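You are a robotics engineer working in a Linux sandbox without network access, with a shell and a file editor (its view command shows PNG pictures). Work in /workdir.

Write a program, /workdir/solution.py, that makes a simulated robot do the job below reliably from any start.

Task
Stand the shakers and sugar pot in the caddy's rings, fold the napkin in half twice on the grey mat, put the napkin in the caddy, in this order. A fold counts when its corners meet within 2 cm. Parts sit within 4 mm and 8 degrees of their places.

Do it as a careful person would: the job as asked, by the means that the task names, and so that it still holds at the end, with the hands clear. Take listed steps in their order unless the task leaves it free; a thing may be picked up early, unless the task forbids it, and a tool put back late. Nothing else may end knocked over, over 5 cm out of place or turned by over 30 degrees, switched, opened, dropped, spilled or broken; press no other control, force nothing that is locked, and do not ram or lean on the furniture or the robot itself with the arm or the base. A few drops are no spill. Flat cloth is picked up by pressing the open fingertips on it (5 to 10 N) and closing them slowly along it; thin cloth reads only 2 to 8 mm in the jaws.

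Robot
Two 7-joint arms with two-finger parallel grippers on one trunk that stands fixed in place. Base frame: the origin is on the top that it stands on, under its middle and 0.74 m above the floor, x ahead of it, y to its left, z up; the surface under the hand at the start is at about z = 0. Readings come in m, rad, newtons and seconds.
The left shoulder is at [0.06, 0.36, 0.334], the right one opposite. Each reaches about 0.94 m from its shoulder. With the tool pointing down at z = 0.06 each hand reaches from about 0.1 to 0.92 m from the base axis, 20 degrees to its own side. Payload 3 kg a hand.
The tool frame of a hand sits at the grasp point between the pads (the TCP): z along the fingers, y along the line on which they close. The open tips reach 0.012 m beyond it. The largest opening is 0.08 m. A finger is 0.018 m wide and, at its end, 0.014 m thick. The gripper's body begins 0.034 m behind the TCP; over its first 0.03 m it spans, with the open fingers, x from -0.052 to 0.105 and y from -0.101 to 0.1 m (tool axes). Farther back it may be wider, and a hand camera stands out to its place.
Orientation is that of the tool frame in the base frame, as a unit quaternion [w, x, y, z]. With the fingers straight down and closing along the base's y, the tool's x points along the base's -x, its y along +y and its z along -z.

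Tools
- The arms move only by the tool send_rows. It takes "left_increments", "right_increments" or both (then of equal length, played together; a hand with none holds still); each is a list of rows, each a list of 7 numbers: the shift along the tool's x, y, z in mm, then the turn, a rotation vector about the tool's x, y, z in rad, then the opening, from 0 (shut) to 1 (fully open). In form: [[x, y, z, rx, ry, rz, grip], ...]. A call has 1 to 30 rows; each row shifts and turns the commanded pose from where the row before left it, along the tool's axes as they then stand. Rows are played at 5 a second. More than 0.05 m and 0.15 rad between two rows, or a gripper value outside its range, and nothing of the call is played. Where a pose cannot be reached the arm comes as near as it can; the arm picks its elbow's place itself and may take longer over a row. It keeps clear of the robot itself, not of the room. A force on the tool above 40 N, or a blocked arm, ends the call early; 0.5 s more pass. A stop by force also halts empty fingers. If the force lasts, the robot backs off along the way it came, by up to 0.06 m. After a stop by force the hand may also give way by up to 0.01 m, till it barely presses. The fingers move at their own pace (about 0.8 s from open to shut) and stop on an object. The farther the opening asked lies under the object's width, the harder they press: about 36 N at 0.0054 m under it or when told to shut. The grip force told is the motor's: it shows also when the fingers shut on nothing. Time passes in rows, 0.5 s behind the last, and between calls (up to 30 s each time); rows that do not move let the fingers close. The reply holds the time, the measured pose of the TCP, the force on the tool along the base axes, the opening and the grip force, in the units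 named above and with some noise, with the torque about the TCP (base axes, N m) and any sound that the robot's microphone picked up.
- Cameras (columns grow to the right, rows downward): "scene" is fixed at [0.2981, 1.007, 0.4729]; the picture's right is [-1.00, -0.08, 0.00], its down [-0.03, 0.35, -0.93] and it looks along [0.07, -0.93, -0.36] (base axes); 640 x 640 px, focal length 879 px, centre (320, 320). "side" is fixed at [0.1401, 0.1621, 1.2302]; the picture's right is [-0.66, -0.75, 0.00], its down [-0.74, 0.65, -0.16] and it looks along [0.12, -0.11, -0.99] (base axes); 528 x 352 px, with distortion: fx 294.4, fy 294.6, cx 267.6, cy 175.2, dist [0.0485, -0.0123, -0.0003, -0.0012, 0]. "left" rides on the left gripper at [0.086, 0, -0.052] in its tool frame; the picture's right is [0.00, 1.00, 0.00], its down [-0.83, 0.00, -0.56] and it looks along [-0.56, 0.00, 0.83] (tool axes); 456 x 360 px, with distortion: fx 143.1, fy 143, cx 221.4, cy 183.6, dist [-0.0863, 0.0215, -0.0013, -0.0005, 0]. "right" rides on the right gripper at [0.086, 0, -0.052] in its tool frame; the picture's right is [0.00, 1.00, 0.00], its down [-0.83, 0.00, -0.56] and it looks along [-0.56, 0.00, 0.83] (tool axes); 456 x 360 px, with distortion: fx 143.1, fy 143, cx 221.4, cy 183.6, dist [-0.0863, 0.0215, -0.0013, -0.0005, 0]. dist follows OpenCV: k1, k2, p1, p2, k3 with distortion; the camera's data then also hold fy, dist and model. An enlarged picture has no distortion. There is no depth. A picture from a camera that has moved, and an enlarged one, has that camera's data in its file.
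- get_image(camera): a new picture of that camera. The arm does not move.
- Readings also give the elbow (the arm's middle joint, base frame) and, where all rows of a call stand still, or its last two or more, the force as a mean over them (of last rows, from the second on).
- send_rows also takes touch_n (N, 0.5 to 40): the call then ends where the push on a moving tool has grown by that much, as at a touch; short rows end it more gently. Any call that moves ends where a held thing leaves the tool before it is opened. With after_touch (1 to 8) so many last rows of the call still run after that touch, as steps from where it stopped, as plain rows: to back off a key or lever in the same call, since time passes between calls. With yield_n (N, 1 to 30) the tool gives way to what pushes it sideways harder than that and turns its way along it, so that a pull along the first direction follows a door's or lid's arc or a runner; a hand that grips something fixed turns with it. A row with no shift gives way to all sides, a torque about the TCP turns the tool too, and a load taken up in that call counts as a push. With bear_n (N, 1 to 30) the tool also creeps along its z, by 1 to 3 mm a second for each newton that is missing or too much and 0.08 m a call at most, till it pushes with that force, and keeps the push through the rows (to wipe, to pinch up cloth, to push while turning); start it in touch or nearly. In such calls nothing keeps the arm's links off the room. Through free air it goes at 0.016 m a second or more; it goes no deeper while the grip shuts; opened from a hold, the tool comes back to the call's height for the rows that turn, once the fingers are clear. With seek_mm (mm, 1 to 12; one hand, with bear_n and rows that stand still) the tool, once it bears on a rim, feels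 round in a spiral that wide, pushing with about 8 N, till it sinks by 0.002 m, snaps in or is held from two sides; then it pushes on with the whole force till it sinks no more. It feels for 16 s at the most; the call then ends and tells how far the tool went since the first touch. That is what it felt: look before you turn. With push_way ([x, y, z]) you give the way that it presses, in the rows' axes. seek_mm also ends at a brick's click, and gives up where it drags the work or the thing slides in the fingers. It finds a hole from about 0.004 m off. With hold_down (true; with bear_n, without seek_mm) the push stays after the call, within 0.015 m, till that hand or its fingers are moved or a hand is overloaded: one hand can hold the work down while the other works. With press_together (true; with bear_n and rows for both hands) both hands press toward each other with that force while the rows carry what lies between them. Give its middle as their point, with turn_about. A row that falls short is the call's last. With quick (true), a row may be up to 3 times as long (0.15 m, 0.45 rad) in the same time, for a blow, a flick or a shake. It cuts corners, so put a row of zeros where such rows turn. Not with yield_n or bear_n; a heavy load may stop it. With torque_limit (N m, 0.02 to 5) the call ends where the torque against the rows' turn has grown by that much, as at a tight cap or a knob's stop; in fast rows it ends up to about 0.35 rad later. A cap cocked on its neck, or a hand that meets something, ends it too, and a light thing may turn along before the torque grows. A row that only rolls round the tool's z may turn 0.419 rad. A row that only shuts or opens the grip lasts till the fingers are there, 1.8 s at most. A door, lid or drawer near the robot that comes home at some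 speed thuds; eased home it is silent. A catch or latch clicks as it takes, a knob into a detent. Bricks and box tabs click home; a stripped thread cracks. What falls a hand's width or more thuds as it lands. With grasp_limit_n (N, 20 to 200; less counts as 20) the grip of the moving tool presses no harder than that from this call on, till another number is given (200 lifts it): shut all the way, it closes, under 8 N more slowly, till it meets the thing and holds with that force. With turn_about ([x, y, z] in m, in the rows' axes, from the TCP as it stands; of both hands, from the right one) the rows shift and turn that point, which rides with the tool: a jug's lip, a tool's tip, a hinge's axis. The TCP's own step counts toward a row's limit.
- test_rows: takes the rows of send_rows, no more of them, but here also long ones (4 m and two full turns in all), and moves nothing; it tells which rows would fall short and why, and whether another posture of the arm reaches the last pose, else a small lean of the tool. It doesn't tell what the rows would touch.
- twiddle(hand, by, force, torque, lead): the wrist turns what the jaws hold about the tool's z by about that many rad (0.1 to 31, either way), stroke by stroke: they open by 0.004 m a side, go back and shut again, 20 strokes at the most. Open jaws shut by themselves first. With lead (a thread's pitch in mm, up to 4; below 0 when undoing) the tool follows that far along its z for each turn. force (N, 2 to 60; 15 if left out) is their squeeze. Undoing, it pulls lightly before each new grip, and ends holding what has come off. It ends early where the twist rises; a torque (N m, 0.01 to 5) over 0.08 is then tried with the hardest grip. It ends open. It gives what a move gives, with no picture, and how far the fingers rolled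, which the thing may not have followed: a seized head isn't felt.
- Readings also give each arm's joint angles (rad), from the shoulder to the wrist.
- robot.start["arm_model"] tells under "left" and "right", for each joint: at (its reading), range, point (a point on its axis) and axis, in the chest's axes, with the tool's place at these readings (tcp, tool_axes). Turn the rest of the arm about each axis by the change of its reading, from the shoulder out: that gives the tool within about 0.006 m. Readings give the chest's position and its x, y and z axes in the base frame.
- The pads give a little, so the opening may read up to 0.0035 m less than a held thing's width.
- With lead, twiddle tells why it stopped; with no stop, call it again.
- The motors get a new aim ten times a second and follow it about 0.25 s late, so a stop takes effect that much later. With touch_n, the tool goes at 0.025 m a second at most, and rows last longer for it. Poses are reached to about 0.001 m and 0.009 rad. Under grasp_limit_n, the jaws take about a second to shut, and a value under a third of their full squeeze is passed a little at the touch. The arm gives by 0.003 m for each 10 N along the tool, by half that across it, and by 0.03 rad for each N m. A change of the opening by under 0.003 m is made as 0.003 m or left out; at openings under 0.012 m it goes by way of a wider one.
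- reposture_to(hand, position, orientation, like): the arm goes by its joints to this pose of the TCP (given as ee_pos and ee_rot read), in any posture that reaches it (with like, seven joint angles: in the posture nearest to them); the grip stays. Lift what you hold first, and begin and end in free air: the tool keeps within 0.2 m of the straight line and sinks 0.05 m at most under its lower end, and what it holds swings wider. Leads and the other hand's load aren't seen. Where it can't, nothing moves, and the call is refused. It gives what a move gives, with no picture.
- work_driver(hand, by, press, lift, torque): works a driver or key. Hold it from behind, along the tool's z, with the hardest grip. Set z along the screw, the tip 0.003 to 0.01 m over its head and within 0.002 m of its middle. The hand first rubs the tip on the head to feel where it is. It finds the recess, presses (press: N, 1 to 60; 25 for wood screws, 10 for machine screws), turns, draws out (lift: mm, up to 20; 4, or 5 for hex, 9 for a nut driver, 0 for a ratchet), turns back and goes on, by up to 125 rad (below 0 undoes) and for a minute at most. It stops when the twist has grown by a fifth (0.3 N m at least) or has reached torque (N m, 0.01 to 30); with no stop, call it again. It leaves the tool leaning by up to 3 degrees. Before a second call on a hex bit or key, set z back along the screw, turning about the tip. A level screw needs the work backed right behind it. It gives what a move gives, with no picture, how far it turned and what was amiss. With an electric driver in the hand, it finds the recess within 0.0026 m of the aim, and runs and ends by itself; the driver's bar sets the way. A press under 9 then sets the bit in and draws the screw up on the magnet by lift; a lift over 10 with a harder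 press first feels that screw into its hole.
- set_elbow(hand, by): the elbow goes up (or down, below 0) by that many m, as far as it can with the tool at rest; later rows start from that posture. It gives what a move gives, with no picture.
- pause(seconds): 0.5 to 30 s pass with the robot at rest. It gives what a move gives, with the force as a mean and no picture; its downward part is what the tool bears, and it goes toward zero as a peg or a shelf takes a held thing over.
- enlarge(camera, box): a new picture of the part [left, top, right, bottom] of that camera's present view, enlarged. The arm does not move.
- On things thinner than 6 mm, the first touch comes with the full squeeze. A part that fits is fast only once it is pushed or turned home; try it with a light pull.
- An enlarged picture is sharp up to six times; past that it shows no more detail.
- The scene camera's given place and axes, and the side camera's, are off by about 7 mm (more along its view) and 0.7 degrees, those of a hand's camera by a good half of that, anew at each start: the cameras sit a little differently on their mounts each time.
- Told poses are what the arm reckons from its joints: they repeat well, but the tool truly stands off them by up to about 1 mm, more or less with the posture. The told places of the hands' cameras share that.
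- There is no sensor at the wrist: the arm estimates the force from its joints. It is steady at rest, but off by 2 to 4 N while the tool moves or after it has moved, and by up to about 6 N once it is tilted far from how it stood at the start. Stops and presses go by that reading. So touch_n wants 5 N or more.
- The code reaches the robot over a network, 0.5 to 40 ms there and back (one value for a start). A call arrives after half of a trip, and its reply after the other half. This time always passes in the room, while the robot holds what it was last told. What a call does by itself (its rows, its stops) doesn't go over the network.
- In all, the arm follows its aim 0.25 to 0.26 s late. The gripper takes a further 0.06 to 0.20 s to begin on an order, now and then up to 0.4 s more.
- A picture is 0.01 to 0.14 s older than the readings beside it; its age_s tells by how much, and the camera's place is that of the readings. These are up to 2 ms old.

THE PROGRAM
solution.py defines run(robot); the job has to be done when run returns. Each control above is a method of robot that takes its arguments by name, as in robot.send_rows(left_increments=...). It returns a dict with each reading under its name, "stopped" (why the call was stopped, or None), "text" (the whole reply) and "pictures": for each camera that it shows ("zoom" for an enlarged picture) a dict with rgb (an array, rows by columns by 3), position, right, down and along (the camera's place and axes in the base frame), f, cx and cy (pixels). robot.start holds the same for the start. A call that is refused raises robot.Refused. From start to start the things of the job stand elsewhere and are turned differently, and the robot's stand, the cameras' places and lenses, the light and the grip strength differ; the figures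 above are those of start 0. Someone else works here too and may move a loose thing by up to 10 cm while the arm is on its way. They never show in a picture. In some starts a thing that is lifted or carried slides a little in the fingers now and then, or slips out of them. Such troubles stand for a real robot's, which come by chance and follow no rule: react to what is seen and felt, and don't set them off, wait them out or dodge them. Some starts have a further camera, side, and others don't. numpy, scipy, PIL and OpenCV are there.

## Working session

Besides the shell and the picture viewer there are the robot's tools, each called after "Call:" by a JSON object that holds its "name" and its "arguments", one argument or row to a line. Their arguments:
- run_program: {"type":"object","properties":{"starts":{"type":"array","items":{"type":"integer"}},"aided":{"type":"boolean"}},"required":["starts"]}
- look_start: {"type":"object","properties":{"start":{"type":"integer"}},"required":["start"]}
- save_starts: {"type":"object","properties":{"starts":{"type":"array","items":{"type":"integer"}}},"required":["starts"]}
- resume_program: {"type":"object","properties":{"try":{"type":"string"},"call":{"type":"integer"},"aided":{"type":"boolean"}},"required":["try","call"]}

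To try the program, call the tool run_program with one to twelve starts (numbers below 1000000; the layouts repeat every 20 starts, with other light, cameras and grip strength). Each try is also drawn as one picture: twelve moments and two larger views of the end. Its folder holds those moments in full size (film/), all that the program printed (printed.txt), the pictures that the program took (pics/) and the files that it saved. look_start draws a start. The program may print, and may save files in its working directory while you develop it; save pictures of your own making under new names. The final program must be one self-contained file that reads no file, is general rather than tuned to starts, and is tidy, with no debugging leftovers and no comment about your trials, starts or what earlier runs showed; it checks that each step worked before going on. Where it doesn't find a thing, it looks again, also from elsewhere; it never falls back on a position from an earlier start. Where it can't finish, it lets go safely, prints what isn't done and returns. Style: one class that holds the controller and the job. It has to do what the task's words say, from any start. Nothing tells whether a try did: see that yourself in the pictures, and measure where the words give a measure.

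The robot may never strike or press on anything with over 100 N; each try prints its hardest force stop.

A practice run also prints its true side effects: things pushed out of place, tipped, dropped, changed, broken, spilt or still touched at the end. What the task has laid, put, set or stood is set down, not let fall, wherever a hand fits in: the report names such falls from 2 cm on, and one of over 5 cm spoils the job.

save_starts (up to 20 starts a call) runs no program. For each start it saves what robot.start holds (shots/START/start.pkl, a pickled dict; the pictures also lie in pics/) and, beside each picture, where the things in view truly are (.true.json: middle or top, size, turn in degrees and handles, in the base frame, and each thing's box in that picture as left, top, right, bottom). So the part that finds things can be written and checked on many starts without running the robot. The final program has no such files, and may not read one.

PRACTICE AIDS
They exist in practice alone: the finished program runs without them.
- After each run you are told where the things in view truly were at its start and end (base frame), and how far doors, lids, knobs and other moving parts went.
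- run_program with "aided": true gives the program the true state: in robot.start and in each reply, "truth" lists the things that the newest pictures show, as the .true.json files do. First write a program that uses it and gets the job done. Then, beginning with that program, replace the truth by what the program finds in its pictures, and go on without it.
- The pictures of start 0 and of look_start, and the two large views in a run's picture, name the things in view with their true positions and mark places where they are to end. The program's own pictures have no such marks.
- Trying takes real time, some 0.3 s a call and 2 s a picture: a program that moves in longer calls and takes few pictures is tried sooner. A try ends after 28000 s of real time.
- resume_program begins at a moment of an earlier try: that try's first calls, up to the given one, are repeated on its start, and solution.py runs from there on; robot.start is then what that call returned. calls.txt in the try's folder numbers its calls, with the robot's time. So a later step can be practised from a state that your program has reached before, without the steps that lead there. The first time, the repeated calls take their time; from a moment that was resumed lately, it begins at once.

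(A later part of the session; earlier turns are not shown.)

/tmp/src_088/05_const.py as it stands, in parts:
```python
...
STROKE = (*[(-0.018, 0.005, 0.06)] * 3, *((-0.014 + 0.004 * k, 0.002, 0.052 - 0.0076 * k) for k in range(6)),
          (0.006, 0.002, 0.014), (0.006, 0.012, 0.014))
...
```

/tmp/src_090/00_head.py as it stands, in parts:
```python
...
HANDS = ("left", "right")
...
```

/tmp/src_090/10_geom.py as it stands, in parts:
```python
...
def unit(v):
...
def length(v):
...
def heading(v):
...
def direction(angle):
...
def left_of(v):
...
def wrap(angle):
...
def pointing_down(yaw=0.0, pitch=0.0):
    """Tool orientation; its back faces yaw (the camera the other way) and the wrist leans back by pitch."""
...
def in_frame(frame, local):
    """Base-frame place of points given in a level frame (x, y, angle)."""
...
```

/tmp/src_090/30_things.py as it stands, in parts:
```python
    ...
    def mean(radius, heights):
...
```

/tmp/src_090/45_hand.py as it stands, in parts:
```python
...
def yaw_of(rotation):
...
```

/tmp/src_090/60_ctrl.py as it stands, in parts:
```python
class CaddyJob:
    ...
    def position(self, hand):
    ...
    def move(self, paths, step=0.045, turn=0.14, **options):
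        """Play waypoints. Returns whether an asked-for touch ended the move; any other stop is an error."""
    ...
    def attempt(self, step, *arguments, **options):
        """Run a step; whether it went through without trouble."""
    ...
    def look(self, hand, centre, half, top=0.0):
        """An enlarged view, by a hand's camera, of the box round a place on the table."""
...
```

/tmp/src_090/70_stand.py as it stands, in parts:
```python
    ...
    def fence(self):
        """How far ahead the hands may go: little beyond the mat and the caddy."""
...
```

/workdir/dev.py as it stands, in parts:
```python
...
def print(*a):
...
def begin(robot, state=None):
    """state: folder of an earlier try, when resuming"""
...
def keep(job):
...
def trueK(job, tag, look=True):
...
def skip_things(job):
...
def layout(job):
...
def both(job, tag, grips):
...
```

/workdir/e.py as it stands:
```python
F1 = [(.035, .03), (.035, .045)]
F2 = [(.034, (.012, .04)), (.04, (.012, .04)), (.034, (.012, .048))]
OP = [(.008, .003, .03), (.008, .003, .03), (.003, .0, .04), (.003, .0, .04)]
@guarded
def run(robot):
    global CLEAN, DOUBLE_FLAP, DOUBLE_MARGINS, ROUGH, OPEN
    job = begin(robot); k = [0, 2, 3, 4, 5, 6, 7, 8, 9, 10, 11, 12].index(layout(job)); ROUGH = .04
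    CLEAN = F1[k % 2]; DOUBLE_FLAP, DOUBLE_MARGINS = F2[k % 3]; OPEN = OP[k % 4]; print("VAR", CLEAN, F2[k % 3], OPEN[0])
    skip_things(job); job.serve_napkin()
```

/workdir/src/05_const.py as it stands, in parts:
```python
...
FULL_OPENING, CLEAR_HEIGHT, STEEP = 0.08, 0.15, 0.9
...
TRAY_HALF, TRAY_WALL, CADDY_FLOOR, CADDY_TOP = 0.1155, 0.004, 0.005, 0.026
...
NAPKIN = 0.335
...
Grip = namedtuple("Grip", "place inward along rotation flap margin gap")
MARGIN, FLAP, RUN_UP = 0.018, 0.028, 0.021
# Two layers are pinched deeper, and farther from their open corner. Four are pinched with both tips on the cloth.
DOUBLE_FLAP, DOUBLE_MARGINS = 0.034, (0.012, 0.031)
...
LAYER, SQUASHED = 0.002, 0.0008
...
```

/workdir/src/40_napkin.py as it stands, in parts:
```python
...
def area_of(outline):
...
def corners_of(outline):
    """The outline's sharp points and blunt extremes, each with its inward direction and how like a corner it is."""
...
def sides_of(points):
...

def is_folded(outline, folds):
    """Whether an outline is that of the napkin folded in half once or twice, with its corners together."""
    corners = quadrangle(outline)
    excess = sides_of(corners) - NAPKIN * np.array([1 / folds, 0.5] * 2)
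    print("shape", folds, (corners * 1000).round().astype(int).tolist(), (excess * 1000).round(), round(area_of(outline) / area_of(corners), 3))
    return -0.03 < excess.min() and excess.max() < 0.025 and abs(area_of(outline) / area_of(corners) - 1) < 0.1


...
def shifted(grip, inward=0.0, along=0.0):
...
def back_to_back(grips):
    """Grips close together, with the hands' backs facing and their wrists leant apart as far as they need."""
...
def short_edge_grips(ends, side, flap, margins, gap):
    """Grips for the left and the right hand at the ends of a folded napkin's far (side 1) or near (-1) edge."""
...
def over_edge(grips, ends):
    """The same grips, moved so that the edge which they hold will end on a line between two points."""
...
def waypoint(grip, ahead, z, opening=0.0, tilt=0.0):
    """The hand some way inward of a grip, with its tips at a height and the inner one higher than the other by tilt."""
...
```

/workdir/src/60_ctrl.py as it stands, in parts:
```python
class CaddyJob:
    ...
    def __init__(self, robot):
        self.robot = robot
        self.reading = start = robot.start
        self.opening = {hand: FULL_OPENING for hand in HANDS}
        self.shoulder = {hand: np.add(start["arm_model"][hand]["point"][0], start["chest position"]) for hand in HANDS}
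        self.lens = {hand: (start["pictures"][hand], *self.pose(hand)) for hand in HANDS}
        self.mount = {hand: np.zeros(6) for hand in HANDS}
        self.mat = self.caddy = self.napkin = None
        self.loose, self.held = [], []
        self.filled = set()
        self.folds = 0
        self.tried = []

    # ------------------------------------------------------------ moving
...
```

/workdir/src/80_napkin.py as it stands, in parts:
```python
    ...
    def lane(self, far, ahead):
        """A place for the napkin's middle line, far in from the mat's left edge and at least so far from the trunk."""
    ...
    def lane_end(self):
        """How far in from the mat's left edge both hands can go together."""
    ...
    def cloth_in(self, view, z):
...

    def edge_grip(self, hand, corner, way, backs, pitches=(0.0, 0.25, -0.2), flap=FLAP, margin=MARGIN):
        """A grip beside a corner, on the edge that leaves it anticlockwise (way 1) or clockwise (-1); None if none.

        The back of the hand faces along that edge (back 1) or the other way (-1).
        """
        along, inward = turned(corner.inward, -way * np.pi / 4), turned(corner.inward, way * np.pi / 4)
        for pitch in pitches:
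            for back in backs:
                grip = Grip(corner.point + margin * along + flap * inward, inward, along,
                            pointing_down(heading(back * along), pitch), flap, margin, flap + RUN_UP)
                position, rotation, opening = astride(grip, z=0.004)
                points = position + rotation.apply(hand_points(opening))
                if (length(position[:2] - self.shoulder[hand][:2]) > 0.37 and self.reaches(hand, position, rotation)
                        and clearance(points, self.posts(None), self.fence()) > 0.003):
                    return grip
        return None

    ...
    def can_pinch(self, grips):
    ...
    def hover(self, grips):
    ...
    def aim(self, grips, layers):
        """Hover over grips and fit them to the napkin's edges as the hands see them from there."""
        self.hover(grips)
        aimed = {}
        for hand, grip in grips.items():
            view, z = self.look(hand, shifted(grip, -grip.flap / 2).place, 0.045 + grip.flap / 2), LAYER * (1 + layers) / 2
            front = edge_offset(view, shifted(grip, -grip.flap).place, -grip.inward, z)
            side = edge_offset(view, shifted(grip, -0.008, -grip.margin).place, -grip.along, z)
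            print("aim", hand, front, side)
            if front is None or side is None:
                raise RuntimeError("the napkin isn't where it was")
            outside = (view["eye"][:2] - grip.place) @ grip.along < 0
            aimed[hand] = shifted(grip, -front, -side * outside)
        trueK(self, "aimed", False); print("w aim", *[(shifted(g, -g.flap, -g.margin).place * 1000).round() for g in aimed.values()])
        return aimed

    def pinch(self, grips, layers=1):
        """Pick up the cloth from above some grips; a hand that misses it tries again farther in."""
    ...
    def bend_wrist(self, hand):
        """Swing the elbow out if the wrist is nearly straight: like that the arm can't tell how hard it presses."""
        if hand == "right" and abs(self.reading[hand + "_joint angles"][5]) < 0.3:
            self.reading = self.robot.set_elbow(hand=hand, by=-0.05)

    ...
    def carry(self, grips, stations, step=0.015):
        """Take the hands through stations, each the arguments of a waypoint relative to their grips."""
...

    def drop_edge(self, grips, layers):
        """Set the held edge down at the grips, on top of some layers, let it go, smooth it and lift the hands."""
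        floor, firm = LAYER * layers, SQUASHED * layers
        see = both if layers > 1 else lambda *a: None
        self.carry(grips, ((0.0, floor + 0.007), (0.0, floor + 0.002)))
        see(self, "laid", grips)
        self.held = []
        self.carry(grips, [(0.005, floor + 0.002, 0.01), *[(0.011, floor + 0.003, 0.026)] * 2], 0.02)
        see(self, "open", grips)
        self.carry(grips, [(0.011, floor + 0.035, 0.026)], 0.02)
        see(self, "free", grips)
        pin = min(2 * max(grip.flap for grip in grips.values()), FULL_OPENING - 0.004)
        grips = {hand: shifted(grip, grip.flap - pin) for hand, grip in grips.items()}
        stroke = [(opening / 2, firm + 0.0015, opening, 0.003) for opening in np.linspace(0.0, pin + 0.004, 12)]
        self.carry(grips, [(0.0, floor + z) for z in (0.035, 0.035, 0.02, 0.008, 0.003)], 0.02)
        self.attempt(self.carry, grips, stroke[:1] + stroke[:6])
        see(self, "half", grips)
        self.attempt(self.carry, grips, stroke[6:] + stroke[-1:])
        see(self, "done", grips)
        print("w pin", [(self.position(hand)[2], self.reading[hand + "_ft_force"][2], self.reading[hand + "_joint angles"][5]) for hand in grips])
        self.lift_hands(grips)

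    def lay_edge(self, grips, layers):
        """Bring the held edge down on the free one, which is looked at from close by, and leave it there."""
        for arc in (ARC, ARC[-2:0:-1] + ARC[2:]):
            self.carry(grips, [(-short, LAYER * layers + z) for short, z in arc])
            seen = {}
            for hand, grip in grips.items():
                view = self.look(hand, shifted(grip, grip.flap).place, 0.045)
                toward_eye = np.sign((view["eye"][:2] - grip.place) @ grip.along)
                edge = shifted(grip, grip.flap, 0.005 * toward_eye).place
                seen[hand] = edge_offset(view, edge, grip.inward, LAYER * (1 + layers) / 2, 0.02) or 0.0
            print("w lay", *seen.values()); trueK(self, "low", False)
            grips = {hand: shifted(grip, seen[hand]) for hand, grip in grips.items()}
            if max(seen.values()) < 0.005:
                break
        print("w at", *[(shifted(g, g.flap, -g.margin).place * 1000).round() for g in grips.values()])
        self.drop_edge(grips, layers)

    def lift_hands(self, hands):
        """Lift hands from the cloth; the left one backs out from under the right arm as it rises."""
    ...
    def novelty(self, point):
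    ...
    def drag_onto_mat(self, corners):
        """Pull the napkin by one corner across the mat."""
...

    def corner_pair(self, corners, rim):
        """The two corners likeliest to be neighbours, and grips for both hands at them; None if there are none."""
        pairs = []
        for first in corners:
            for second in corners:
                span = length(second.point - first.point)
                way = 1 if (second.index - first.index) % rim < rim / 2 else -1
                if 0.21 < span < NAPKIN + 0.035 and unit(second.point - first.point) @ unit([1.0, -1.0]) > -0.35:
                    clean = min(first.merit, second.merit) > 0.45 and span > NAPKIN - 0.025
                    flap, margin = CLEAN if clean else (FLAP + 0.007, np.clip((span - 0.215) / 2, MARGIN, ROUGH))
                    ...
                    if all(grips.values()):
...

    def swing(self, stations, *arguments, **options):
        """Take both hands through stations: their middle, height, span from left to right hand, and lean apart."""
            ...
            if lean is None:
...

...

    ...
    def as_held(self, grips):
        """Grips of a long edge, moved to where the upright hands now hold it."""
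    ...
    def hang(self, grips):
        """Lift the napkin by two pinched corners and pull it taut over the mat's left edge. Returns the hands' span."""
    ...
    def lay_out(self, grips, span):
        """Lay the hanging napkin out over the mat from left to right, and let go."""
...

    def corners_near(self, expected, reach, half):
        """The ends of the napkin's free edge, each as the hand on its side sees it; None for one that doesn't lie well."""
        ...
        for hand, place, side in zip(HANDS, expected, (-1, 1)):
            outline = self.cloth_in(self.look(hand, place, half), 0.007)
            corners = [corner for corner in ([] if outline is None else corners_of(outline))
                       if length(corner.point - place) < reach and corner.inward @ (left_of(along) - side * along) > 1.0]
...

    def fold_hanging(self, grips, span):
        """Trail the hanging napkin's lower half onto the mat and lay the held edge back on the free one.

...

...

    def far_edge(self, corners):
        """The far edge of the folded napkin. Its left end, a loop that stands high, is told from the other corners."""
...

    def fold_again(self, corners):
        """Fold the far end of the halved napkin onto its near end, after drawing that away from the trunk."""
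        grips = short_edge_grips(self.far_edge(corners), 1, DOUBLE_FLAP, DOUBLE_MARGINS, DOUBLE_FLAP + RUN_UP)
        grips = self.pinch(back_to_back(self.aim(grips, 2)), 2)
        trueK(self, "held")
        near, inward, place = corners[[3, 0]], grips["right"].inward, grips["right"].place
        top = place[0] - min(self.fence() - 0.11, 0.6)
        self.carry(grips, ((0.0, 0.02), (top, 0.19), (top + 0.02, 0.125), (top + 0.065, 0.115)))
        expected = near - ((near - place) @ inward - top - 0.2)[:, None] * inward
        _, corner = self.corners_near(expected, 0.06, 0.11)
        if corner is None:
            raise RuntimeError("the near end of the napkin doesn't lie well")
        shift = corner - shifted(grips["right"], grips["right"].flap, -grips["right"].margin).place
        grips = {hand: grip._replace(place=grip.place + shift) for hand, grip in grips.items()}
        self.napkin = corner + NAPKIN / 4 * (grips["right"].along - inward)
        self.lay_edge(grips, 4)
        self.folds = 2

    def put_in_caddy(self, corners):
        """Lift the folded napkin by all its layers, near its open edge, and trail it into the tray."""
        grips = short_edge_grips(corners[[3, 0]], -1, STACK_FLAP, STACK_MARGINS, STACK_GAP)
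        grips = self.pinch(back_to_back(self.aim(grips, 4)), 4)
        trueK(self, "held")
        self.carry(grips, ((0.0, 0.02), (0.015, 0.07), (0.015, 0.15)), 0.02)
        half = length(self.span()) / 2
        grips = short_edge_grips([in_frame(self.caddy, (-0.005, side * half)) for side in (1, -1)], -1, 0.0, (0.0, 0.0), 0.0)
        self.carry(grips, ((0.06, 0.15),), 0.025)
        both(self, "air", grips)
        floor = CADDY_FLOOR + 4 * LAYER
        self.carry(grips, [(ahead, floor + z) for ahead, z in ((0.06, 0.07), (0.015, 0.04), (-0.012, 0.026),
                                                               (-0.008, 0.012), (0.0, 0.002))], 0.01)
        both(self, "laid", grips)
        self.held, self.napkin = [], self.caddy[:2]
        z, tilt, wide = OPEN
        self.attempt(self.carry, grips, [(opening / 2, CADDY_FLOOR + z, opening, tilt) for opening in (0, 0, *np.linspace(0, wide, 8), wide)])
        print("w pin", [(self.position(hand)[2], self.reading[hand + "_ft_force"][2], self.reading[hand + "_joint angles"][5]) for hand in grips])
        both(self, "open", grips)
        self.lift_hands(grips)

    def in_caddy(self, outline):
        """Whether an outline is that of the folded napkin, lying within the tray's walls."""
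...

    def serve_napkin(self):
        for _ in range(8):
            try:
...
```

```bash
cd /workdir; cp -r src /tmp/src_091; python3 - <<'E'
import re
def sub(f,a,b,c=1):
    s=open(f).read(); assert a in s,(f,a); open(f,'w').write(s.replace(a,b,c))
def between(f,a,b,new):
    s=open(f).read(); i=s.index(a); j=s.index(b,i); open(f,'w').write(s[:i]+new+s[j:])
f='src/80_napkin.py'
sub(f,'''if hand == "right" and abs(self.reading[hand + "_joint angles"][5]) < 0.3:''','''if abs(self.reading[hand + "_joint angles"][5]) < 0.3:''')
between(f,"    def drop_edge","    def lay_edge",'''    def drop_edge(self, grips, layers):
        """Set the held edge down at the grips, on top of some layers, let it go, smooth it and lift the hands."""
        floor = LAYER * layers
        self.carry(grips, ((0.0, floor + 0.007), (0.0, floor + 0.002)))
        trueK(self, "laid")
        self.held = []
        self.carry(grips, [(0.005, floor + 0.002, 0.01), *[(0.011, floor + 0.003, 0.026)] * 2,
                           (0.011, floor + 0.035, 0.026)], 0.02)
        trueK(self, "free")
        self.smooth({hand: shifted(grip, grip.flap) for hand, grip in grips.items()}, layers)
        self.lift_hands(grips)
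        grip = grips.get("right")
        if grip and grip.margin > 0.035:
            trueK(self, "smoothed")
            outward = unit(grip.inward - grip.along)
            yaw = yaw_of(grip.rotation) + wrap(heading(outward) - heading(grip.inward))
            corner = grip._replace(place=shifted(grip, grip.flap, -grip.margin).place, inward=outward,
                                   rotation=pointing_down(yaw))
            self.move({"right": [waypoint(corner, -STROKE, 0.08)]})
            self.bend_wrist("right")
            self.smooth({"right": corner}, layers)
            self.lift_hands(["right"])

    def smooth(self, grips, layers):
        """Pin the cloth with one fingertip, a stroke short of the grips, and stroke it out to them with the other."""
        down = [(-STROKE, LAYER * layers + z, 0.0) for z in (0.035, 0.035, 0.02, 0.008, 0.003)]
        stroke = [(opening / 2 - STROKE, SQUASHED * layers + 0.001, opening, 0.004)
                  for opening in (0.0, *np.linspace(0.0, FULL_OPENING, 12), FULL_OPENING)]
        self.attempt(self.carry, grips, down + stroke, 0.02)
        print("w pin", [(self.position(hand)[2], self.reading[hand + "_ft_force"][2], self.reading[hand + "_joint angles"][5]) for hand in grips])

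''')
between(f,"    def corner_pair","    def swing",'''    def corner_pair(self, corners, rim, flat):
        """The two corners likeliest to be neighbours, and grips for both hands at them; None if there are none."""
        pairs = []
        for first in corners:
            for second in corners:
                span = length(second.point - first.point)
                way = 1 if (second.index - first.index) % rim < rim / 2 else -1
                if 0.21 < span < NAPKIN + 0.035 and unit(second.point - first.point) @ unit([1.0, -1.0]) > -0.35:
                    margin = FAR_MARGIN if flat else np.clip(span - 0.25, MARGIN, ROUGH if second.merit > 0.45 else MARGIN)
                    apart = np.interp(span - MARGIN - margin, (0.194, 0.254), (0.2, 0.0))
                    grips = {"left": self.edge_grip("left", first, way, (1,), (-apart, 0.0, 0.25)),
                             "right": self.edge_grip("right", second, -way, (-1,), (apart, 0.25, -0.2), margin)}
                    merit = sum(corner.merit + self.novelty(corner.point) * (not flat) for corner in (first, second))
                    if all(grips.values()):
                        pairs.append((merit + 3 * min(span, NAPKIN) + (second.point - first.point)[0] / span,
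                                      [first.point, second.point], grips))
        pairs.sort(key=lambda pair: -pair[0])
        return next((pair[1:] for pair in pairs if self.can_pinch(pair[-1])), None)

    def stretch(self, grips):
        """Press the shut fingertips on two corners and draw them apart, which opens pleats between them."""
        grips = {hand: shifted(grip, 0.012 - grip.flap, 0.008 - grip.margin) for hand, grip in grips.items()}
        slack = NAPKIN - 0.01 - length(grips["right"].place - grips["left"].place)
        pressed = SQUASHED - PRESS / 2
        self.hover(grips)
        self.move({hand: [waypoint(grip, 0.0, z) for z in (0.05, 0.05, 0.04, 0.02, 0.008, 0.003, pressed, pressed)]
                   + [waypoint(shifted(grip, -0.4 * part * slack, -part * share * slack), 0.0, pressed)
                      for part in np.linspace(0, 1, 9)]
                   for (hand, grip), share in zip(grips.items(), (0.3, 0.7))})
        print("w stretch", [(self.position(hand)[2], self.reading[hand + "_ft_force"][2]) for hand in grips])
        self.lift_hands(grips)

''')
sub(f,"pitches=(0.0, 0.25, -0.2), flap=FLAP, margin=MARGIN):","pitches=(0.0, 0.25, -0.2), margin=MARGIN):")
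sub(f,"""margin * along + flap * inward, inward, along,
                            pointing_down(heading(back * along), pitch), flap, margin, flap + RUN_UP)""","""margin * along + FLAP * inward, inward, along,
                            pointing_down(heading(back * along), pitch), FLAP, margin, FLAP + RUN_UP)""")
between(f,"    def fold_hanging","    def far_edge",'''    def fold_flat(self, grips):
        """Draw the flat napkin toward the mat's left edge by the held edge and lay that on the free one.

        Returns False, with the edge still held, if the free corners don't lie well.
        """
        far, span = self.lane_end(), length(self.span()) * direction(self.mat[2])
        centre = 0.39 + (grips["left"].margin - grips["right"].margin) / 2
        self.swing([((self.position("left") + self.position("right"))[:2] / 2, 0.06, self.span(), None)]
                   + [(self.lane(far - back, centre), z, span, 0.0)
                      for back, z in ((0.27, 0.125), (0.305, 0.125), (0.26, 0.135), (0.205, 0.125))], 0.02)
        middle = self.lane(far - 0.075, centre) + (grips["right"].margin - grips["left"].margin) / 2 * unit(span)
        target = self.corners_near([middle + side * unit(span) * NAPKIN / 2 for side in (-1, 1)], 0.06, 0.11)
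        if any(corner is None for corner in target) or length(target[1] - target[0]) < 0.92 * NAPKIN:
            return False
        self.napkin = np.mean(target, 0) + NAPKIN / 4 * left_of(unit(span))
        self.lay_edge(over_edge(self.as_held(grips), target), 2, BIAS1)
        self.folds = 1
        return True

    def fold_once(self, outline):
        """Bring the napkin a stage nearer to its first fold: onto the mat, spread out, or folded."""
        corners = corners_of(outline)
        share = area_of(outline) / NAPKIN ** 2
        flat = is_flat(corners, share)
        print("open", round(share, 2), flat, [((c.point * 1000).round().astype(int).tolist(), round(c.merit, 2)) for c in corners])
        pair = self.corner_pair(corners, len(outline), flat) if share > 0.33 else None
        if pair is None:
            return self.drag_onto_mat(corners)
        points, grips = pair
        self.stretched = not self.stretched and share > 0.6 and length(points[1] - points[0]) < NAPKIN - 0.025
        if self.stretched:
            return self.stretch(grips)
        self.tried += points
        if flat and grips["left"].inward[1] < -0.8:
            keep(self)
            grips = self.pinch(self.aim(grips, 1))
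            trueK(self, "held")
            if self.fold_flat(grips):
                return
        else:
            self.hover(grips)
            grips = self.pinch(grips)
        self.lay_out(grips, self.hang(grips))

''')
sub(f,"def lay_edge(self, grips, layers):","def lay_edge(self, grips, layers, bias):")
sub(f,'''        self.drop_edge(grips, layers)

    def lift_hands''','''        self.drop_edge({hand: grip._replace(place=grip.place + bias[hand]) for hand, grip in grips.items()}, layers)

    def lift_hands''')
between(f,"    def fold_again","    def in_caddy",'''    def fold_again(self, corners):
        """Fold the far end of the halved napkin onto its near end, after drawing that away from the trunk."""
        grips = short_edge_grips(self.far_edge(corners), 1, DOUBLE_FLAP, DOUBLE_MARGINS, DOUBLE_FLAP + RUN_UP)
        if DOUBLE_MARGINS[0] < 0:
            grips = {"right": grips["right"]._replace(rotation=pointing_down(heading(grips["right"].along)))}
            grips = self.pinch(self.aim(grips, 2), 2)
        else:
            grips = self.pinch(back_to_back(self.aim(grips, 2)), 2)
        trueK(self, "held")
        near, inward, place = corners[[3, 0]], grips["right"].inward, grips["right"].place
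        top = place[0] - min(self.fence() - 0.11, 0.6)
        self.carry(grips, ((0.0, 0.02), (top, 0.19), (top + 0.02, 0.125), (top + 0.065, 0.115)))
        expected = near - ((near - place) @ inward - top - 0.2)[:, None] * inward
        corner = self.corners_near(expected, 0.06, 0.11, ["right"])[0]
        if corner is None:
            raise RuntimeError("the near end of the napkin doesn't lie well")
        shift = corner - shifted(grips["right"], grips["right"].flap, -grips["right"].margin).place
        grips = {hand: grip._replace(place=grip.place + shift) for hand, grip in grips.items()}
        self.napkin = corner + NAPKIN / 4 * (grips["right"].along - inward)
        self.lay_edge(grips, 4, BIAS2)
        self.folds = 2

    def put_in_caddy(self, corners):
        """Lift the folded napkin by all its layers, near its open edge, and trail it into the tray."""
        global PRESS
        mode, flap, margin, PRESS = TRANSFER
        grips = short_edge_grips(corners[[3, 0]], -1, flap, (0.024, margin), FULL_OPENING)
        grips = back_to_back(self.aim(grips, 4))
        self.pinch(grips if mode == "B" else {hand: grip._replace(inward=-grip.inward, flap=0.15) for hand, grip in grips.items()}, 4)
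        trueK(self, "held")
        self.carry(grips, ((0.0, 0.02), (0.015, 0.07), (0.03, 0.17)), 0.02)
        half = length(self.span()) / 2
        grips = short_edge_grips([in_frame(self.caddy, (-0.01, side * half)) for side in (1, -1)], -1, 0.0, (0.0, 0.0), 0.0)
        self.carry(grips, ((0.065, 0.17),), 0.025)
        both(self, "air", grips)
        floor = CADDY_FLOOR + 2 * LAYER
        self.carry(grips, [(ahead, floor + z) for ahead, z in ((0.065, 0.085), (0.02, 0.05), (-0.006, 0.026),
                                                               (-0.004, 0.012), (0.0, 0.002))], 0.01)
        both(self, "laid", grips)
        self.held, self.napkin = [], self.caddy[:2]
        self.attempt(self.carry, grips, [(opening / 2 * (mode == "A"), floor + 0.002, opening) for opening in (0, *np.linspace(0, 0.03, 6), 0.03)])
        both(self, "open", grips)
        self.lift_hands(grips)

''')
sub(f,"def corners_near(self, expected, reach, half):","def corners_near(self, expected, reach, half, hands=HANDS):")
sub(f,'''            outline = self.cloth_in(self.look(hand, place, half), 0.007)
''','''            if hand not in hands:
                continue
            outline = self.cloth_in(self.look(hand, place, half), 0.007)
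''')
sub(f,"""            if front is None or side is None:
""","""            if front is None or (side is None and grip.margin < 0.04):
""")
sub(f,"-side * outside)","-(side or 0.0) * outside)")
sub(f,"0.045 + grip.flap / 2)","0.03 + max(grip.flap, grip.margin))")
sub(f,"for _ in range(8):","for _ in range(10):")
sub('src/60_ctrl.py',"        self.tried = []\n","        self.tried, self.stretched = [], False\n")
sub('src/05_const.py',"MARGIN, FLAP, RUN_UP = 0.018, 0.028, 0.021","MARGIN, FLAP, RUN_UP, STROKE = 0.02, 0.035, 0.021, 0.074")
sub('src/40_napkin.py',"def is_folded",'''def is_flat(corners, share):
    """Whether the napkin lies open, with four good corners as far apart as they can be."""
    points = np.array([corner.point for corner in sorted(corners, key=lambda c: c.index) if corner.merit > 0.4])
    return share > 0.92 and len(points) == 4 and sides_of(points).min() > NAPKIN - 0.02


def is_folded''')
open('e.py','w').write('''F2 = [(.036, (.008, .05)), (.036, (.002, .064)), (.036, (-1, .07))]
TR = [("A", .018, .018, .004), ("B", .055, .024, .003), ("B", .055, .024, .003), ("A", .018, .018, .004)]
@guarded
def run(robot):
    global FAR_MARGIN, DOUBLE_FLAP, DOUBLE_MARGINS, ROUGH, TRANSFER, BIAS1, BIAS2
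    job = begin(robot); k = [0, 2, 3, 4, 5, 6, 7, 8, 9, 10, 11, 12].index(layout(job)); ROUGH = .05
    BIAS1 = {"left": np.array([-.002, -.004]), "right": np.array([-.002, .008])}; BIAS2 = {h: np.array([-.004, 0.0]) for h in HANDS}
    FAR_MARGIN = (.05, .075)[k % 2]; DOUBLE_FLAP, DOUBLE_MARGINS = F2[k % 3]; TRANSFER = TR[k % 4]; print("VAR", FAR_MARGIN, DOUBLE_MARGINS[1], TRANSFER[0])
    skip_things(job); job.serve_napkin()
''')
E
sh mk.sh
```

```text
(no output)
```

Call:
{"name": "run_program", "arguments": {
  "starts": [0,2,3,4,5,6,7,8,9,10,11,12],
  "aided": true
}}

```text
start 0: the program ran to its end; ended at 181 s after 95 calls; force stops 0; side effects: spring napkin is still touched; picture: runs/092_start0/film.png
truly, at the start (base frame, m): shaker middle [0.137, 0.21, 0.037], turned 102.0 degrees; shaker middle [0.464, 0.287, 0.037], turned 108.0 degrees; sugar pot middle [0.249, 0.316, 0.037], turned 91.0 degrees; napkin middle [0.276, 0.108, 0.014], its own corners [[0.219, 0.187, 0.001], [0.19, 0.031, 0.001], [0.351, 0.022, 0.001], [0.353, 0.205, 0.001]], 30% lying open; grey mat top [0.4, -0.285, 0.0], turned 90.0 degrees; caddy top [0.575, 0.125, 0.005], turned 90.0 degrees; caddy middle [0.544, 0.125, 0.013], turned 90.0 degrees
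truly, at the end (base frame, m): shaker middle [0.137, 0.21, 0.037], turned 102.0 degrees; shaker middle [0.464, 0.287, 0.037], turned 108.0 degrees; sugar pot middle [0.249, 0.316, 0.037], turned 91.0 degrees; napkin middle [0.528, -0.184, 0.031], its own corners [[0.407, -0.272, 0.008], [0.413, -0.266, 0.005], [0.524, -0.271, 0.13], [0.598, -0.131, 0.027]], 30% lying open; grey mat top [0.4, -0.285, 0.0], turned 90.0 degrees; caddy top [0.575, 0.125, 0.005], turned 90.0 degrees; caddy middle [0.544, 0.125, 0.013], turned 90.0 degrees
EXC RuntimeError: the near end of the napkin doesn't lie well

start 2: the program ran to its end; ended at 186 s after 99 calls; force stops 0; side effects: spring napkin is still touched; picture: runs/092_start2/film.png
truly, at the start (base frame, m): shaker middle [0.093, 0.122, 0.037], turned 121.0 degrees; shaker middle [0.362, 0.236, 0.037], turned 91.0 degrees; sugar pot middle [0.284, 0.255, 0.037], turned 125.0 degrees; napkin middle [0.276, 0.108, 0.014], its own corners [[0.219, 0.187, 0.001], [0.19, 0.031, 0.001], [0.351, 0.022, 0.001], [0.353, 0.205, 0.001]], 30% lying open; grey mat top [0.4, -0.285, 0.0], turned 90.0 degrees; caddy top [0.575, 0.125, 0.005], turned 90.0 degrees; caddy middle [0.544, 0.125, 0.013], turned 90.0 degrees
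truly, at the end (base frame, m): shaker middle [0.093, 0.122, 0.037], turned 121.0 degrees; shaker middle [0.362, 0.236, 0.037], turned 91.0 degrees; sugar pot middle [0.284, 0.255, 0.037], turned 125.0 degrees; napkin middle [0.522, -0.184, 0.033], its own corners [[0.421, -0.28, 0.009], [0.432, -0.274, 0.013], [0.538, -0.264, 0.094], [0.575, -0.241, 0.108]], 27% lying open; grey mat top [0.4, -0.285, 0.0], turned 90.0 degrees; caddy top [0.575, 0.125, 0.005], turned 90.0 degrees; caddy middle [0.544, 0.125, 0.013], turned 90.0 degrees
EXC RuntimeError: the near end of the napkin doesn't lie well

start 3: the program ran to its end; ended at 243 s after 128 calls; force stops 0; side effects: none; picture: runs/092_start3/film.png
truly, at the start (base frame, m): shaker middle [0.132, 0.166, 0.037], turned 78.0 degrees; shaker middle [0.346, 0.255, 0.037], turned 122.0 degrees; sugar pot middle [0.369, 0.358, 0.037], turned 122.0 degrees; napkin middle [0.276, 0.108, 0.014], its own corners [[0.219, 0.187, 0.001], [0.19, 0.031, 0.001], [0.351, 0.022, 0.001], [0.353, 0.205, 0.001]], 30% lying open; grey mat top [0.4, -0.285, 0.0], turned 90.0 degrees; caddy top [0.575, 0.125, 0.005], turned 90.0 degrees; caddy middle [0.544, 0.125, 0.013], turned 90.0 degrees
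truly, at the end (base frame, m): shaker middle [0.132, 0.166, 0.037], turned 78.0 degrees; shaker middle [0.346, 0.255, 0.037], turned 122.0 degrees; sugar pot middle [0.369, 0.358, 0.037], turned 122.0 degrees; napkin middle [0.587, 0.124, 0.015], its own corners [[0.545, 0.039, 0.006], [0.532, 0.038, 0.007], [0.552, 0.043, 0.031], [0.585, 0.106, 0.024]], 21% lying open; grey mat top [0.4, -0.285, 0.0], turned 90.0 degrees; caddy top [0.575, 0.125, 0.005], turned 90.0 degrees; caddy middle [0.544, 0.125, 0.013], turned 90.0 degrees

start 4: the program ran to its end; ended at 317 s after 147 calls; force stops 0; side effects: none; picture: runs/092_start4/film.png
truly, at the start (base frame, m): shaker middle [0.144, 0.21, 0.037], turned 123.0 degrees; shaker middle [0.272, 0.238, 0.037], turned 83.0 degrees; sugar pot middle [0.324, 0.335, 0.037], turned 128.0 degrees; napkin middle [0.276, 0.108, 0.014], its own corners [[0.219, 0.187, 0.001], [0.19, 0.031, 0.001], [0.351, 0.022, 0.001], [0.353, 0.205, 0.001]], 30% lying open; grey mat top [0.4, -0.285, 0.0], turned 90.0 degrees; caddy top [0.575, 0.125, 0.005], turned 90.0 degrees; caddy middle [0.544, 0.125, 0.013], turned 90.0 degrees
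truly, at the end (base frame, m): shaker middle [0.144, 0.21, 0.037], turned 123.0 degrees; shaker middle [0.272, 0.238, 0.037], turned 83.0 degrees; sugar pot middle [0.324, 0.335, 0.037], turned 128.0 degrees; napkin middle [0.477, -0.285, 0.004], its own corners [[0.37, -0.085, 0.001], [0.294, -0.401, 0.009], [0.62, -0.463, 0.007], [0.586, -0.139, 0.011]], 80% lying open; grey mat top [0.4, -0.285, 0.0], turned 90.0 degrees; caddy top [0.575, 0.125, 0.005], turned 90.0 degrees; caddy middle [0.544, 0.125, 0.013], turned 90.0 degrees; folded purple t-shirt middle [0.541, -0.694, 0.052], turned -90.0 degrees; folded purple t-shirt middle [0.547, -0.7, 0.031], turned -89.0 degrees; folded purple t-shirt middle [0.55, -0.695, 0.01], turned -91.0 degrees; pink t-shirt middle [0.287, -0.716, 0.033], its own corners (two of the hem, then the upper outer ends) [[0.271, -0.763, 0.001], [0.274, -0.698, 0.001], [0.27, -0.63, 0.001], [0.326, -0.78, 0.001]], the middle of its top edge [0.284, -0.672, 0.04], 18% lying open
EXC RuntimeError: the napkin isn't folded and in the caddy

start 5: the program ran to its end; ended at 289 s after 153 calls; force stops 0; side effects: none; picture: runs/092_start5/film.png
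truly, at the start (base frame, m): shaker middle [0.239, 0.242, 0.037], turned 112.0 degrees; shaker middle [0.349, 0.246, 0.037], turned 105.0 degrees; sugar pot middle [0.331, 0.344, 0.037], turned 70.0 degrees; napkin middle [0.276, 0.108, 0.014], its own corners [[0.219, 0.187, 0.001], [0.19, 0.031, 0.001], [0.351, 0.022, 0.001], [0.353, 0.205, 0.001]], 30% lying open; grey mat top [0.4, -0.285, 0.0], turned 90.0 degrees; caddy top [0.575, 0.125, 0.005], turned 90.0 degrees; caddy middle [0.544, 0.125, 0.013], turned 90.0 degrees
truly, at the end (base frame, m): shaker middle [0.239, 0.242, 0.037], turned 112.0 degrees; shaker middle [0.349, 0.246, 0.037], turned 105.0 degrees; sugar pot middle [0.331, 0.344, 0.037], turned 70.0 degrees; napkin middle [0.588, 0.138, 0.018], its own corners [[0.564, 0.066, 0.006], [0.553, 0.107, 0.006], [0.555, 0.05, 0.008], [0.556, 0.066, 0.006]], 18% lying open; grey mat top [0.4, -0.285, 0.0], turned 90.0 degrees; caddy top [0.575, 0.125, 0.005], turned 90.0 degrees; caddy middle [0.544, 0.125, 0.013], turned 90.0 degrees

start 6: the program ran to its end; ended at 241 s after 124 calls; force stops 0; side effects: none; picture: runs/092_start6/film.png
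truly, at the start (base frame, m): shaker middle [0.125, 0.162, 0.037], turned 93.0 degrees; shaker middle [0.314, 0.233, 0.037], turned 103.0 degrees; sugar pot middle [0.402, 0.348, 0.037], turned 111.0 degrees; napkin middle [0.276, 0.108, 0.014], its own corners [[0.219, 0.187, 0.001], [0.19, 0.031, 0.001], [0.351, 0.022, 0.001], [0.353, 0.205, 0.001]], 30% lying open; grey mat top [0.4, -0.285, 0.0], turned 90.0 degrees; caddy top [0.575, 0.125, 0.005], turned 90.0 degrees; caddy middle [0.544, 0.125, 0.013], turned 90.0 degrees
truly, at the end (base frame, m): shaker middle [0.125, 0.162, 0.037], turned 93.0 degrees; shaker middle [0.314, 0.233, 0.037], turned 103.0 degrees; sugar pot middle [0.402, 0.348, 0.037], turned 111.0 degrees; napkin middle [0.478, -0.215, 0.005], its own corners [[0.387, -0.3, 0.007], [0.356, -0.265, 0.008], [0.54, -0.349, 0.007], [0.37, -0.262, 0.005]], 35% lying open; grey mat top [0.4, -0.285, 0.0], turned 90.0 degrees; caddy top [0.575, 0.125, 0.005], turned 90.0 degrees
EXC RuntimeError: bad fold

start 7: the program ran to its end; ended at 183 s after 94 calls; force stops 0; side effects: spring napkin is still touched; picture: runs/092_start7/film.png
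truly, at the start (base frame, m): shaker middle [0.125, 0.198, 0.037], turned 65.0 degrees; shaker middle [0.417, 0.291, 0.037], turned 123.0 degrees; sugar pot middle [0.284, 0.267, 0.037], turned 100.0 degrees; napkin middle [0.276, 0.108, 0.014], its own corners [[0.219, 0.187, 0.001], [0.19, 0.031, 0.001], [0.351, 0.022, 0.001], [0.353, 0.205, 0.001]], 30% lying open; grey mat top [0.4, -0.285, 0.0], turned 90.0 degrees; caddy top [0.575, 0.125, 0.005], turned 90.0 degrees; caddy middle [0.544, 0.125, 0.013], turned 90.0 degrees
truly, at the end (base frame, m): shaker middle [0.125, 0.198, 0.037], turned 65.0 degrees; shaker middle [0.417, 0.291, 0.037], turned 123.0 degrees; sugar pot middle [0.284, 0.267, 0.037], turned 100.0 degrees; napkin middle [0.525, -0.2, 0.035], its own corners [[0.413, -0.287, 0.008], [0.416, -0.282, 0.013], [0.522, -0.262, 0.146], [0.543, -0.256, 0.114]], 28% lying open; grey mat top [0.4, -0.285, 0.0], turned 90.0 degrees; caddy top [0.575, 0.125, 0.005], turned 90.0 degrees; caddy middle [0.544, 0.125, 0.013], turned 90.0 degrees
EXC RuntimeError: the near end of the napkin doesn't lie well

start 8: the program ran to its end; ended at 225 s after 107 calls; force stops 0; side effects: spring napkin is still touched; picture: runs/092_start8/film.png
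truly, at the start (base frame, m): shaker middle [0.129, 0.158, 0.037], turned 82.0 degrees; shaker middle [0.294, 0.255, 0.037], turned 126.0 degrees; sugar pot middle [0.411, 0.356, 0.037], turned 107.0 degrees; napkin middle [0.276, 0.108, 0.014], its own corners [[0.219, 0.187, 0.001], [0.19, 0.031, 0.001], [0.351, 0.022, 0.001], [0.353, 0.205, 0.001]], 30% lying open; grey mat top [0.4, -0.285, 0.0], turned 90.0 degrees; caddy top [0.575, 0.125, 0.005], turned 90.0 degrees; caddy middle [0.544, 0.125, 0.013], turned 90.0 degrees
truly, at the end (base frame, m): shaker middle [0.129, 0.158, 0.037], turned 82.0 degrees; shaker middle [0.294, 0.255, 0.037], turned 126.0 degrees; sugar pot middle [0.411, 0.356, 0.037], turned 107.0 degrees; napkin middle [0.468, -0.233, 0.004], its own corners [[0.317, -0.046, 0.01], [0.586, -0.131, 0.002], [0.613, -0.342, 0.006], [0.287, -0.344, 0.014]], 83% lying open; grey mat top [0.4, -0.285, 0.0], turned 90.0 degrees; caddy top [0.575, 0.125, 0.005], turned 90.0 degrees; folded purple t-shirt middle [0.55, -0.696, 0.01], turned -91.0 degrees; folded purple t-shirt middle [0.541, -0.694, 0.052], turned -90.0 degrees; folded purple t-shirt middle [0.547, -0.7, 0.031], turned -89.0 degrees; pink t-shirt middle [0.287, -0.716, 0.033], its own corners (two of the hem, then the upper outer ends) [[0.271, -0.763, 0.001], [0.274, -0.698, 0.001], [0.27, -0.63, 0.001], [0.326, -0.78, 0.001]], the middle of its top edge [0.284, -0.672, 0.04], 18% lying open
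EXC RuntimeError: stopped in row 4 (left hand): the arm was blocked (arm near the other arm); the commanded pose i

start 9: the program ran to its end; ended at 253 s after 118 calls; force stops 0; side effects: spring napkin is still touched; picture: runs/092_start9/film.png
truly, at the start (base frame, m): shaker middle [0.17, 0.244, 0.037], turned 77.0 degrees; shaker middle [0.234, 0.257, 0.037], turned 87.0 degrees; sugar pot middle [0.266, 0.326, 0.037], turned 115.0 degrees; napkin middle [0.276, 0.108, 0.014], its own corners [[0.219, 0.187, 0.001], [0.19, 0.031, 0.001], [0.351, 0.022, 0.001], [0.353, 0.205, 0.001]], 30% lying open; grey mat top [0.4, -0.285, 0.0], turned 90.0 degrees; caddy top [0.575, 0.125, 0.005], turned 90.0 degrees; caddy middle [0.544, 0.125, 0.013], turned 90.0 degrees
truly, at the end (base frame, m): shaker middle [0.17, 0.244, 0.037], turned 77.0 degrees; shaker middle [0.234, 0.257, 0.037], turned 87.0 degrees; sugar pot middle [0.266, 0.326, 0.037], turned 115.0 degrees; napkin middle [0.513, -0.163, 0.09], its own corners [[0.347, -0.185, 0.156], [0.547, -0.209, 0.096], [0.657, -0.209, 0.006], [0.599, -0.16, 0.15]], 20% lying open; grey mat top [0.4, -0.285, 0.0], turned 90.0 degrees; caddy top [0.575, 0.125, 0.005], turned 90.0 degrees; caddy middle [0.544, 0.125, 0.013], turned 90.0 degrees
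EXC RuntimeError: an arm fell short of its aim

start 10: the program ran to its end; ended at 190 s after 92 calls; force stops 0; side effects: none; picture: runs/092_start10/film.png
truly, at the start (base frame, m): shaker middle [0.123, 0.161, 0.037], turned 78.0 degrees; shaker middle [0.363, 0.246, 0.037], turned 99.0 degrees; sugar pot middle [0.377, 0.341, 0.037], turned 104.0 degrees; napkin middle [0.276, 0.108, 0.014], its own corners [[0.219, 0.187, 0.001], [0.19, 0.031, 0.001], [0.351, 0.022, 0.001], [0.353, 0.205, 0.001]], 30% lying open; grey mat top [0.4, -0.285, 0.0], turned 90.0 degrees; caddy top [0.575, 0.125, 0.005], turned 90.0 degrees; caddy middle [0.544, 0.125, 0.013], turned 90.0 degrees
truly, at the end (base frame, m): shaker middle [0.123, 0.161, 0.037], turned 78.0 degrees; shaker middle [0.363, 0.246, 0.037], turned 99.0 degrees; sugar pot middle [0.377, 0.341, 0.037], turned 104.0 degrees; napkin middle [0.461, -0.211, 0.003], its own corners [[0.286, -0.046, 0.001], [0.315, -0.375, 0.005], [0.581, -0.375, 0.001], [0.607, -0.083, 0.008]], 86% lying open; grey mat top [0.4, -0.285, 0.0], turned 90.0 degrees; caddy top [0.575, 0.125, 0.005], turned 90.0 degrees; folded purple t-shirt middle [0.541, -0.694, 0.052], turned -90.0 degrees; folded purple t-shirt middle [0.547, -0.7, 0.031], turned -89.0 degrees; folded purple t-shirt middle [0.55, -0.696, 0.01], turned -91.0 degrees; pink t-shirt middle [0.287, -0.716, 0.033], its own corners (two of the hem, then the upper outer ends) [[0.271, -0.763, 0.001], [0.274, -0.698, 0.001], [0.27, -0.63, 0.001], [0.326, -0.78, 0.001]], the middle of its top edge [0.284, -0.672, 0.04], 18% lying open
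EXC RuntimeError: stopped in row 24 (right hand): the arm was blocked (upper arm on the other arm); the commanded

start 11: the program ran to its end; ended at 276 s after 136 calls; force stops 0; side effects: none; picture: runs/092_start11/film.png
truly, at the start (base frame, m): shaker middle [0.244, 0.311, 0.037], turned 69.0 degrees; shaker middle [0.311, 0.247, 0.037], turned 105.0 degrees; sugar pot middle [0.321, 0.332, 0.037], turned 118.0 degrees; napkin middle [0.276, 0.108, 0.014], its own corners [[0.219, 0.187, 0.001], [0.19, 0.031, 0.001], [0.351, 0.022, 0.001], [0.353, 0.205, 0.001]], 30% lying open; grey mat top [0.4, -0.285, 0.0], turned 90.0 degrees; caddy top [0.575, 0.125, 0.005], turned 90.0 degrees; caddy middle [0.544, 0.125, 0.013], turned 90.0 degrees
truly, at the end (base frame, m): shaker middle [0.244, 0.311, 0.037], turned 69.0 degrees; shaker middle [0.311, 0.247, 0.037], turned 105.0 degrees; sugar pot middle [0.321, 0.332, 0.037], turned 118.0 degrees; napkin middle [0.441, -0.203, 0.003], its own corners [[0.612, -0.282, 0.006], [0.276, -0.277, 0.002], [0.285, -0.283, 0.008], [0.608, -0.275, 0.006]], 51% lying open; grey mat top [0.4, -0.285, 0.0], turned 90.0 degrees; caddy top [0.575, 0.125, 0.005], turned 90.0 degrees; caddy middle [0.544, 0.125, 0.013], turned 90.0 degrees
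EXC RuntimeError: the napkin isn't where it was

start 12: the program ran to its end; ended at 247 s after 132 calls; force stops 0; side effects: none; picture: runs/092_start12/film.png
truly, at the start (base frame, m): shaker middle [0.131, 0.253, 0.037], turned 100.0 degrees; shaker middle [0.294, 0.264, 0.037], turned 99.0 degrees; sugar pot middle [0.385, 0.342, 0.037], turned 108.0 degrees; napkin middle [0.276, 0.108, 0.014], its own corners [[0.219, 0.187, 0.001], [0.19, 0.031, 0.001], [0.351, 0.022, 0.001], [0.353, 0.205, 0.001]], 30% lying open; grey mat top [0.4, -0.285, 0.0], turned 90.0 degrees; caddy top [0.575, 0.125, 0.005], turned 90.0 degrees; caddy middle [0.544, 0.125, 0.013], turned 90.0 degrees
truly, at the end (base frame, m): shaker middle [0.131, 0.253, 0.037], turned 100.0 degrees; shaker middle [0.294, 0.264, 0.037], turned 99.0 degrees; sugar pot middle [0.385, 0.342, 0.037], turned 108.0 degrees; napkin middle [0.589, 0.126, 0.015], its own corners [[0.539, 0.044, 0.009], [0.549, 0.044, 0.009], [0.577, 0.024, 0.034], [0.564, 0.043, 0.018]], 18% lying open; grey mat top [0.4, -0.285, 0.0], turned 90.0 degrees; caddy top [0.575, 0.125, 0.005], turned 90.0 degrees; caddy middle [0.544, 0.125, 0.013], turned 90.0 degrees
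```

```bash
cd /workdir; python3 st.py 092 -p; python3 k5.py '092_start[35]' seen2 | grep -v "tray\|w aim\|aimed";  python3 k5.py '092_start12' seen2 | grep -v "tray\|w aim\|aimed"; grep -h "w free" runs/092_start[027]/log.txt | cut -c1-200; grep -h "w stretch" runs/092_start[0-5]/log.txt | cut -c1-200
```

```text
0 5 5 A: n4 p(-5 1 3)(37 13 -11) F1(6 6 -3)(-10 0 13) p(8 -51 11)(29 -44 -18) T1  the near end of the napkin doesn't lie well
2 75 64 B: n4 p(-17 1 -12)(57 31 -14) F1(11 6 4)(-25 12 -3) p(13 -44 -21)(35 -46 -8) T1  the near end of the napkin doesn't lie well
3 5 7 B: n4 p(-20 1 -12)(46 6 6) F1(12 3 3)(-1 9 2) p(30 -38 -4)(31 -43 -7) |(12 3 3)(29 1 4)(78 60 2) 98 |(-13 -1 1)(7 4 25)(40 67 18) 87
4 75 5 A: n10
5 5 64 A: n5 p(-24 3 -12)(34 26 -7) F1(5 -20 5)(-1 3 0) p(24 -40 23)(28 -34 15) |(4 -24 -1)(-2 -28 -1)(7 -27 3) 28 |(11 -41 0)(3 -41 0)(2 -57 2) 57
6 75 7 B: n5 p(-22 4 -14)(49 39 -24) F1(3 -18 4)(-8 -8 13) p(26 -63 2)(32 -52 -23) |(31 -35 -1)(14 3 -3)(184 -84 -1) 202 T1  bad fold
7 5 5 B: n4 p(-18 1 -10)(39 17 -8) F1(3 5 4)(-8 -15 9) p(10 -30 18)(10 -27 -18) T1  the near end of the napkin doesn't lie well
8 75 64 A: n7 T1  stopped in row 4 (left hand): the arm was blocked (arm near
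9 5 7 A: n7 T1  an arm fell short of its aim
10 75 5 B: n6 T1  stopped in row 24 (right hand): the arm was blocked (upper 
11 5 64 B: n7 p(-14 -2 -10)(42 23 -8) F1(9 -6 6)(-4 7 0) T1  the napkin isn't where it was
12 75 7 A: n4 p(-16 0 -12)(50 40 -25) F1(9 4 8)(-30 -9 29) p(18 -74 -11)(34 -54 -7) |(10 1 7)(38 -16 0)(25 -1 6) 41 |(10 0 0)(38 -20 25)(25 -1 9) 49
092_start3
 seen2 (415 -293 8) (427 -290 11) (444 -292 12) (493 -233 10)
    aim left 0.0 2.0
    aim right 0.5 -7.0
    press 16.4, 8.7, 0.183, 16.7, 7.5, 0.298
    w pinch 7.2, 5.6
 held  (472 -300 13) (466 -290 27) (473 -289 37) (499 -237 17)
 air   (634 36 170) (627 45 184) (635 47 192) (651 101 159)
 laid  (565 37 13) (558 46 26) (567 48 34) (586 100 24)
 open  (556 38 6) (545 44 20) (568 43 27) (594 102 23)
 seen2 (545 39 6) (532 38 7) (552 43 31) (585 106 24)
092_start5
 seen2 (427 -311 1) (423 -287 2) (430 -314 5) (421 -315 1)
    aim left 5.5 2.0
    aim right -2.0 2.5
    press 16.8, 6.9, 0.403, 16.5, 8.3, 0.202
    w pinch 4.6, 7.4
 held  (416 -311 1) (393 -281 5) (427 -313 4) (414 -315 1)
 air   (623 63 138) (602 100 129) (626 52 156) (625 57 140)
 laid  (561 62 5) (553 107 6) (551 50 9) (556 62 6)
 open  (566 66 6) (553 107 6) (558 50 6) (555 66 6)
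 seen2 (564 66 6) (553 107 6) (555 50 8) (556 66 6)
092_start12
 seen2 (422 -272 2) (432 -271 9) (460 -288 2) (447 -273 8)
    aim left -5.5 -1.5
    aim right 0.0 8.0
    press 16.9, 7.0, 0.337, 16.8, 9.7, 0.476
    w pinch 7.7, 0.007
 held  (419 -277 1) (425 -274 7) (445 -293 35) (436 -274 20)
 air   (614 42 149) (617 44 161) (633 23 190) (626 43 177)
 laid  (542 43 8) (548 46 10) (567 22 32) (560 42 18)
 open  (541 44 8) (552 44 9) (578 24 34) (567 42 19)
 seen2 (539 44 9) (549 44 9) (577 24 34) (564 43 18)
[70 137s] w free left [ 268. -255.] [(array([ 268., -286.]), np.float64(0.89))]
[71 137s] w free right [ 603. -255.] [(array([ 593., -275.]), np.float64(0.93))]
[95 181s] w free right [ 396. -286.] [(array([ 408., -271.]), 0.0)]
[70 136s] w free left [ 280. -255.] [(array([ 271., -284.]), np.float64(0.93))]
[71 136s] w free right [ 615. -254.] [(array([ 605., -277.]), np.float64(0.84))]
[99 186s] w free right [ 405. -289.] [(array([ 422., -279.]), 0.0)]
[69 139s] w free left [ 266. -255.] [(array([ 261., -288.]), np.float64(0.83))]
[70 139s] w free right [ 601. -255.] [(array([ 591., -280.]), np.float64(0.96))]
[94 183s] w free right [ 397. -292.] [(array([ 413., -287.]), 0.0)]
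[36 69s] w stretch [(np.float64(0.0148), 3.9), (np.float64(0.015), 5.2)]
[36 69s] w stretch [(np.float64(0.0148), 5.6), (np.float64(0.0154), 5.1)]
[36 68s] w stretch [(np.float64(0.0138), 5.0), (np.float64(0.0141), 1.2)]
[36 69s] w stretch [(np.float64(0.0145), 5.6), (np.float64(0.0146), 6.7)]
[63 132s] w stretch [(np.float64(0.0137), 2.7), (np.float64(0.015), 4.6)]
[118 245s] w stretch [(np.float64(0.0138), 3.8), (np.float64(0.0141), 4.4)]
[146 315s] w stretch [(np.float64(0.013), -0.5), (np.float64(0.0142), 6.1)]
[37 69s] w stretch [(np.float64(0.0144), 6.8), (np.float64(0.014), 1.1)]
```

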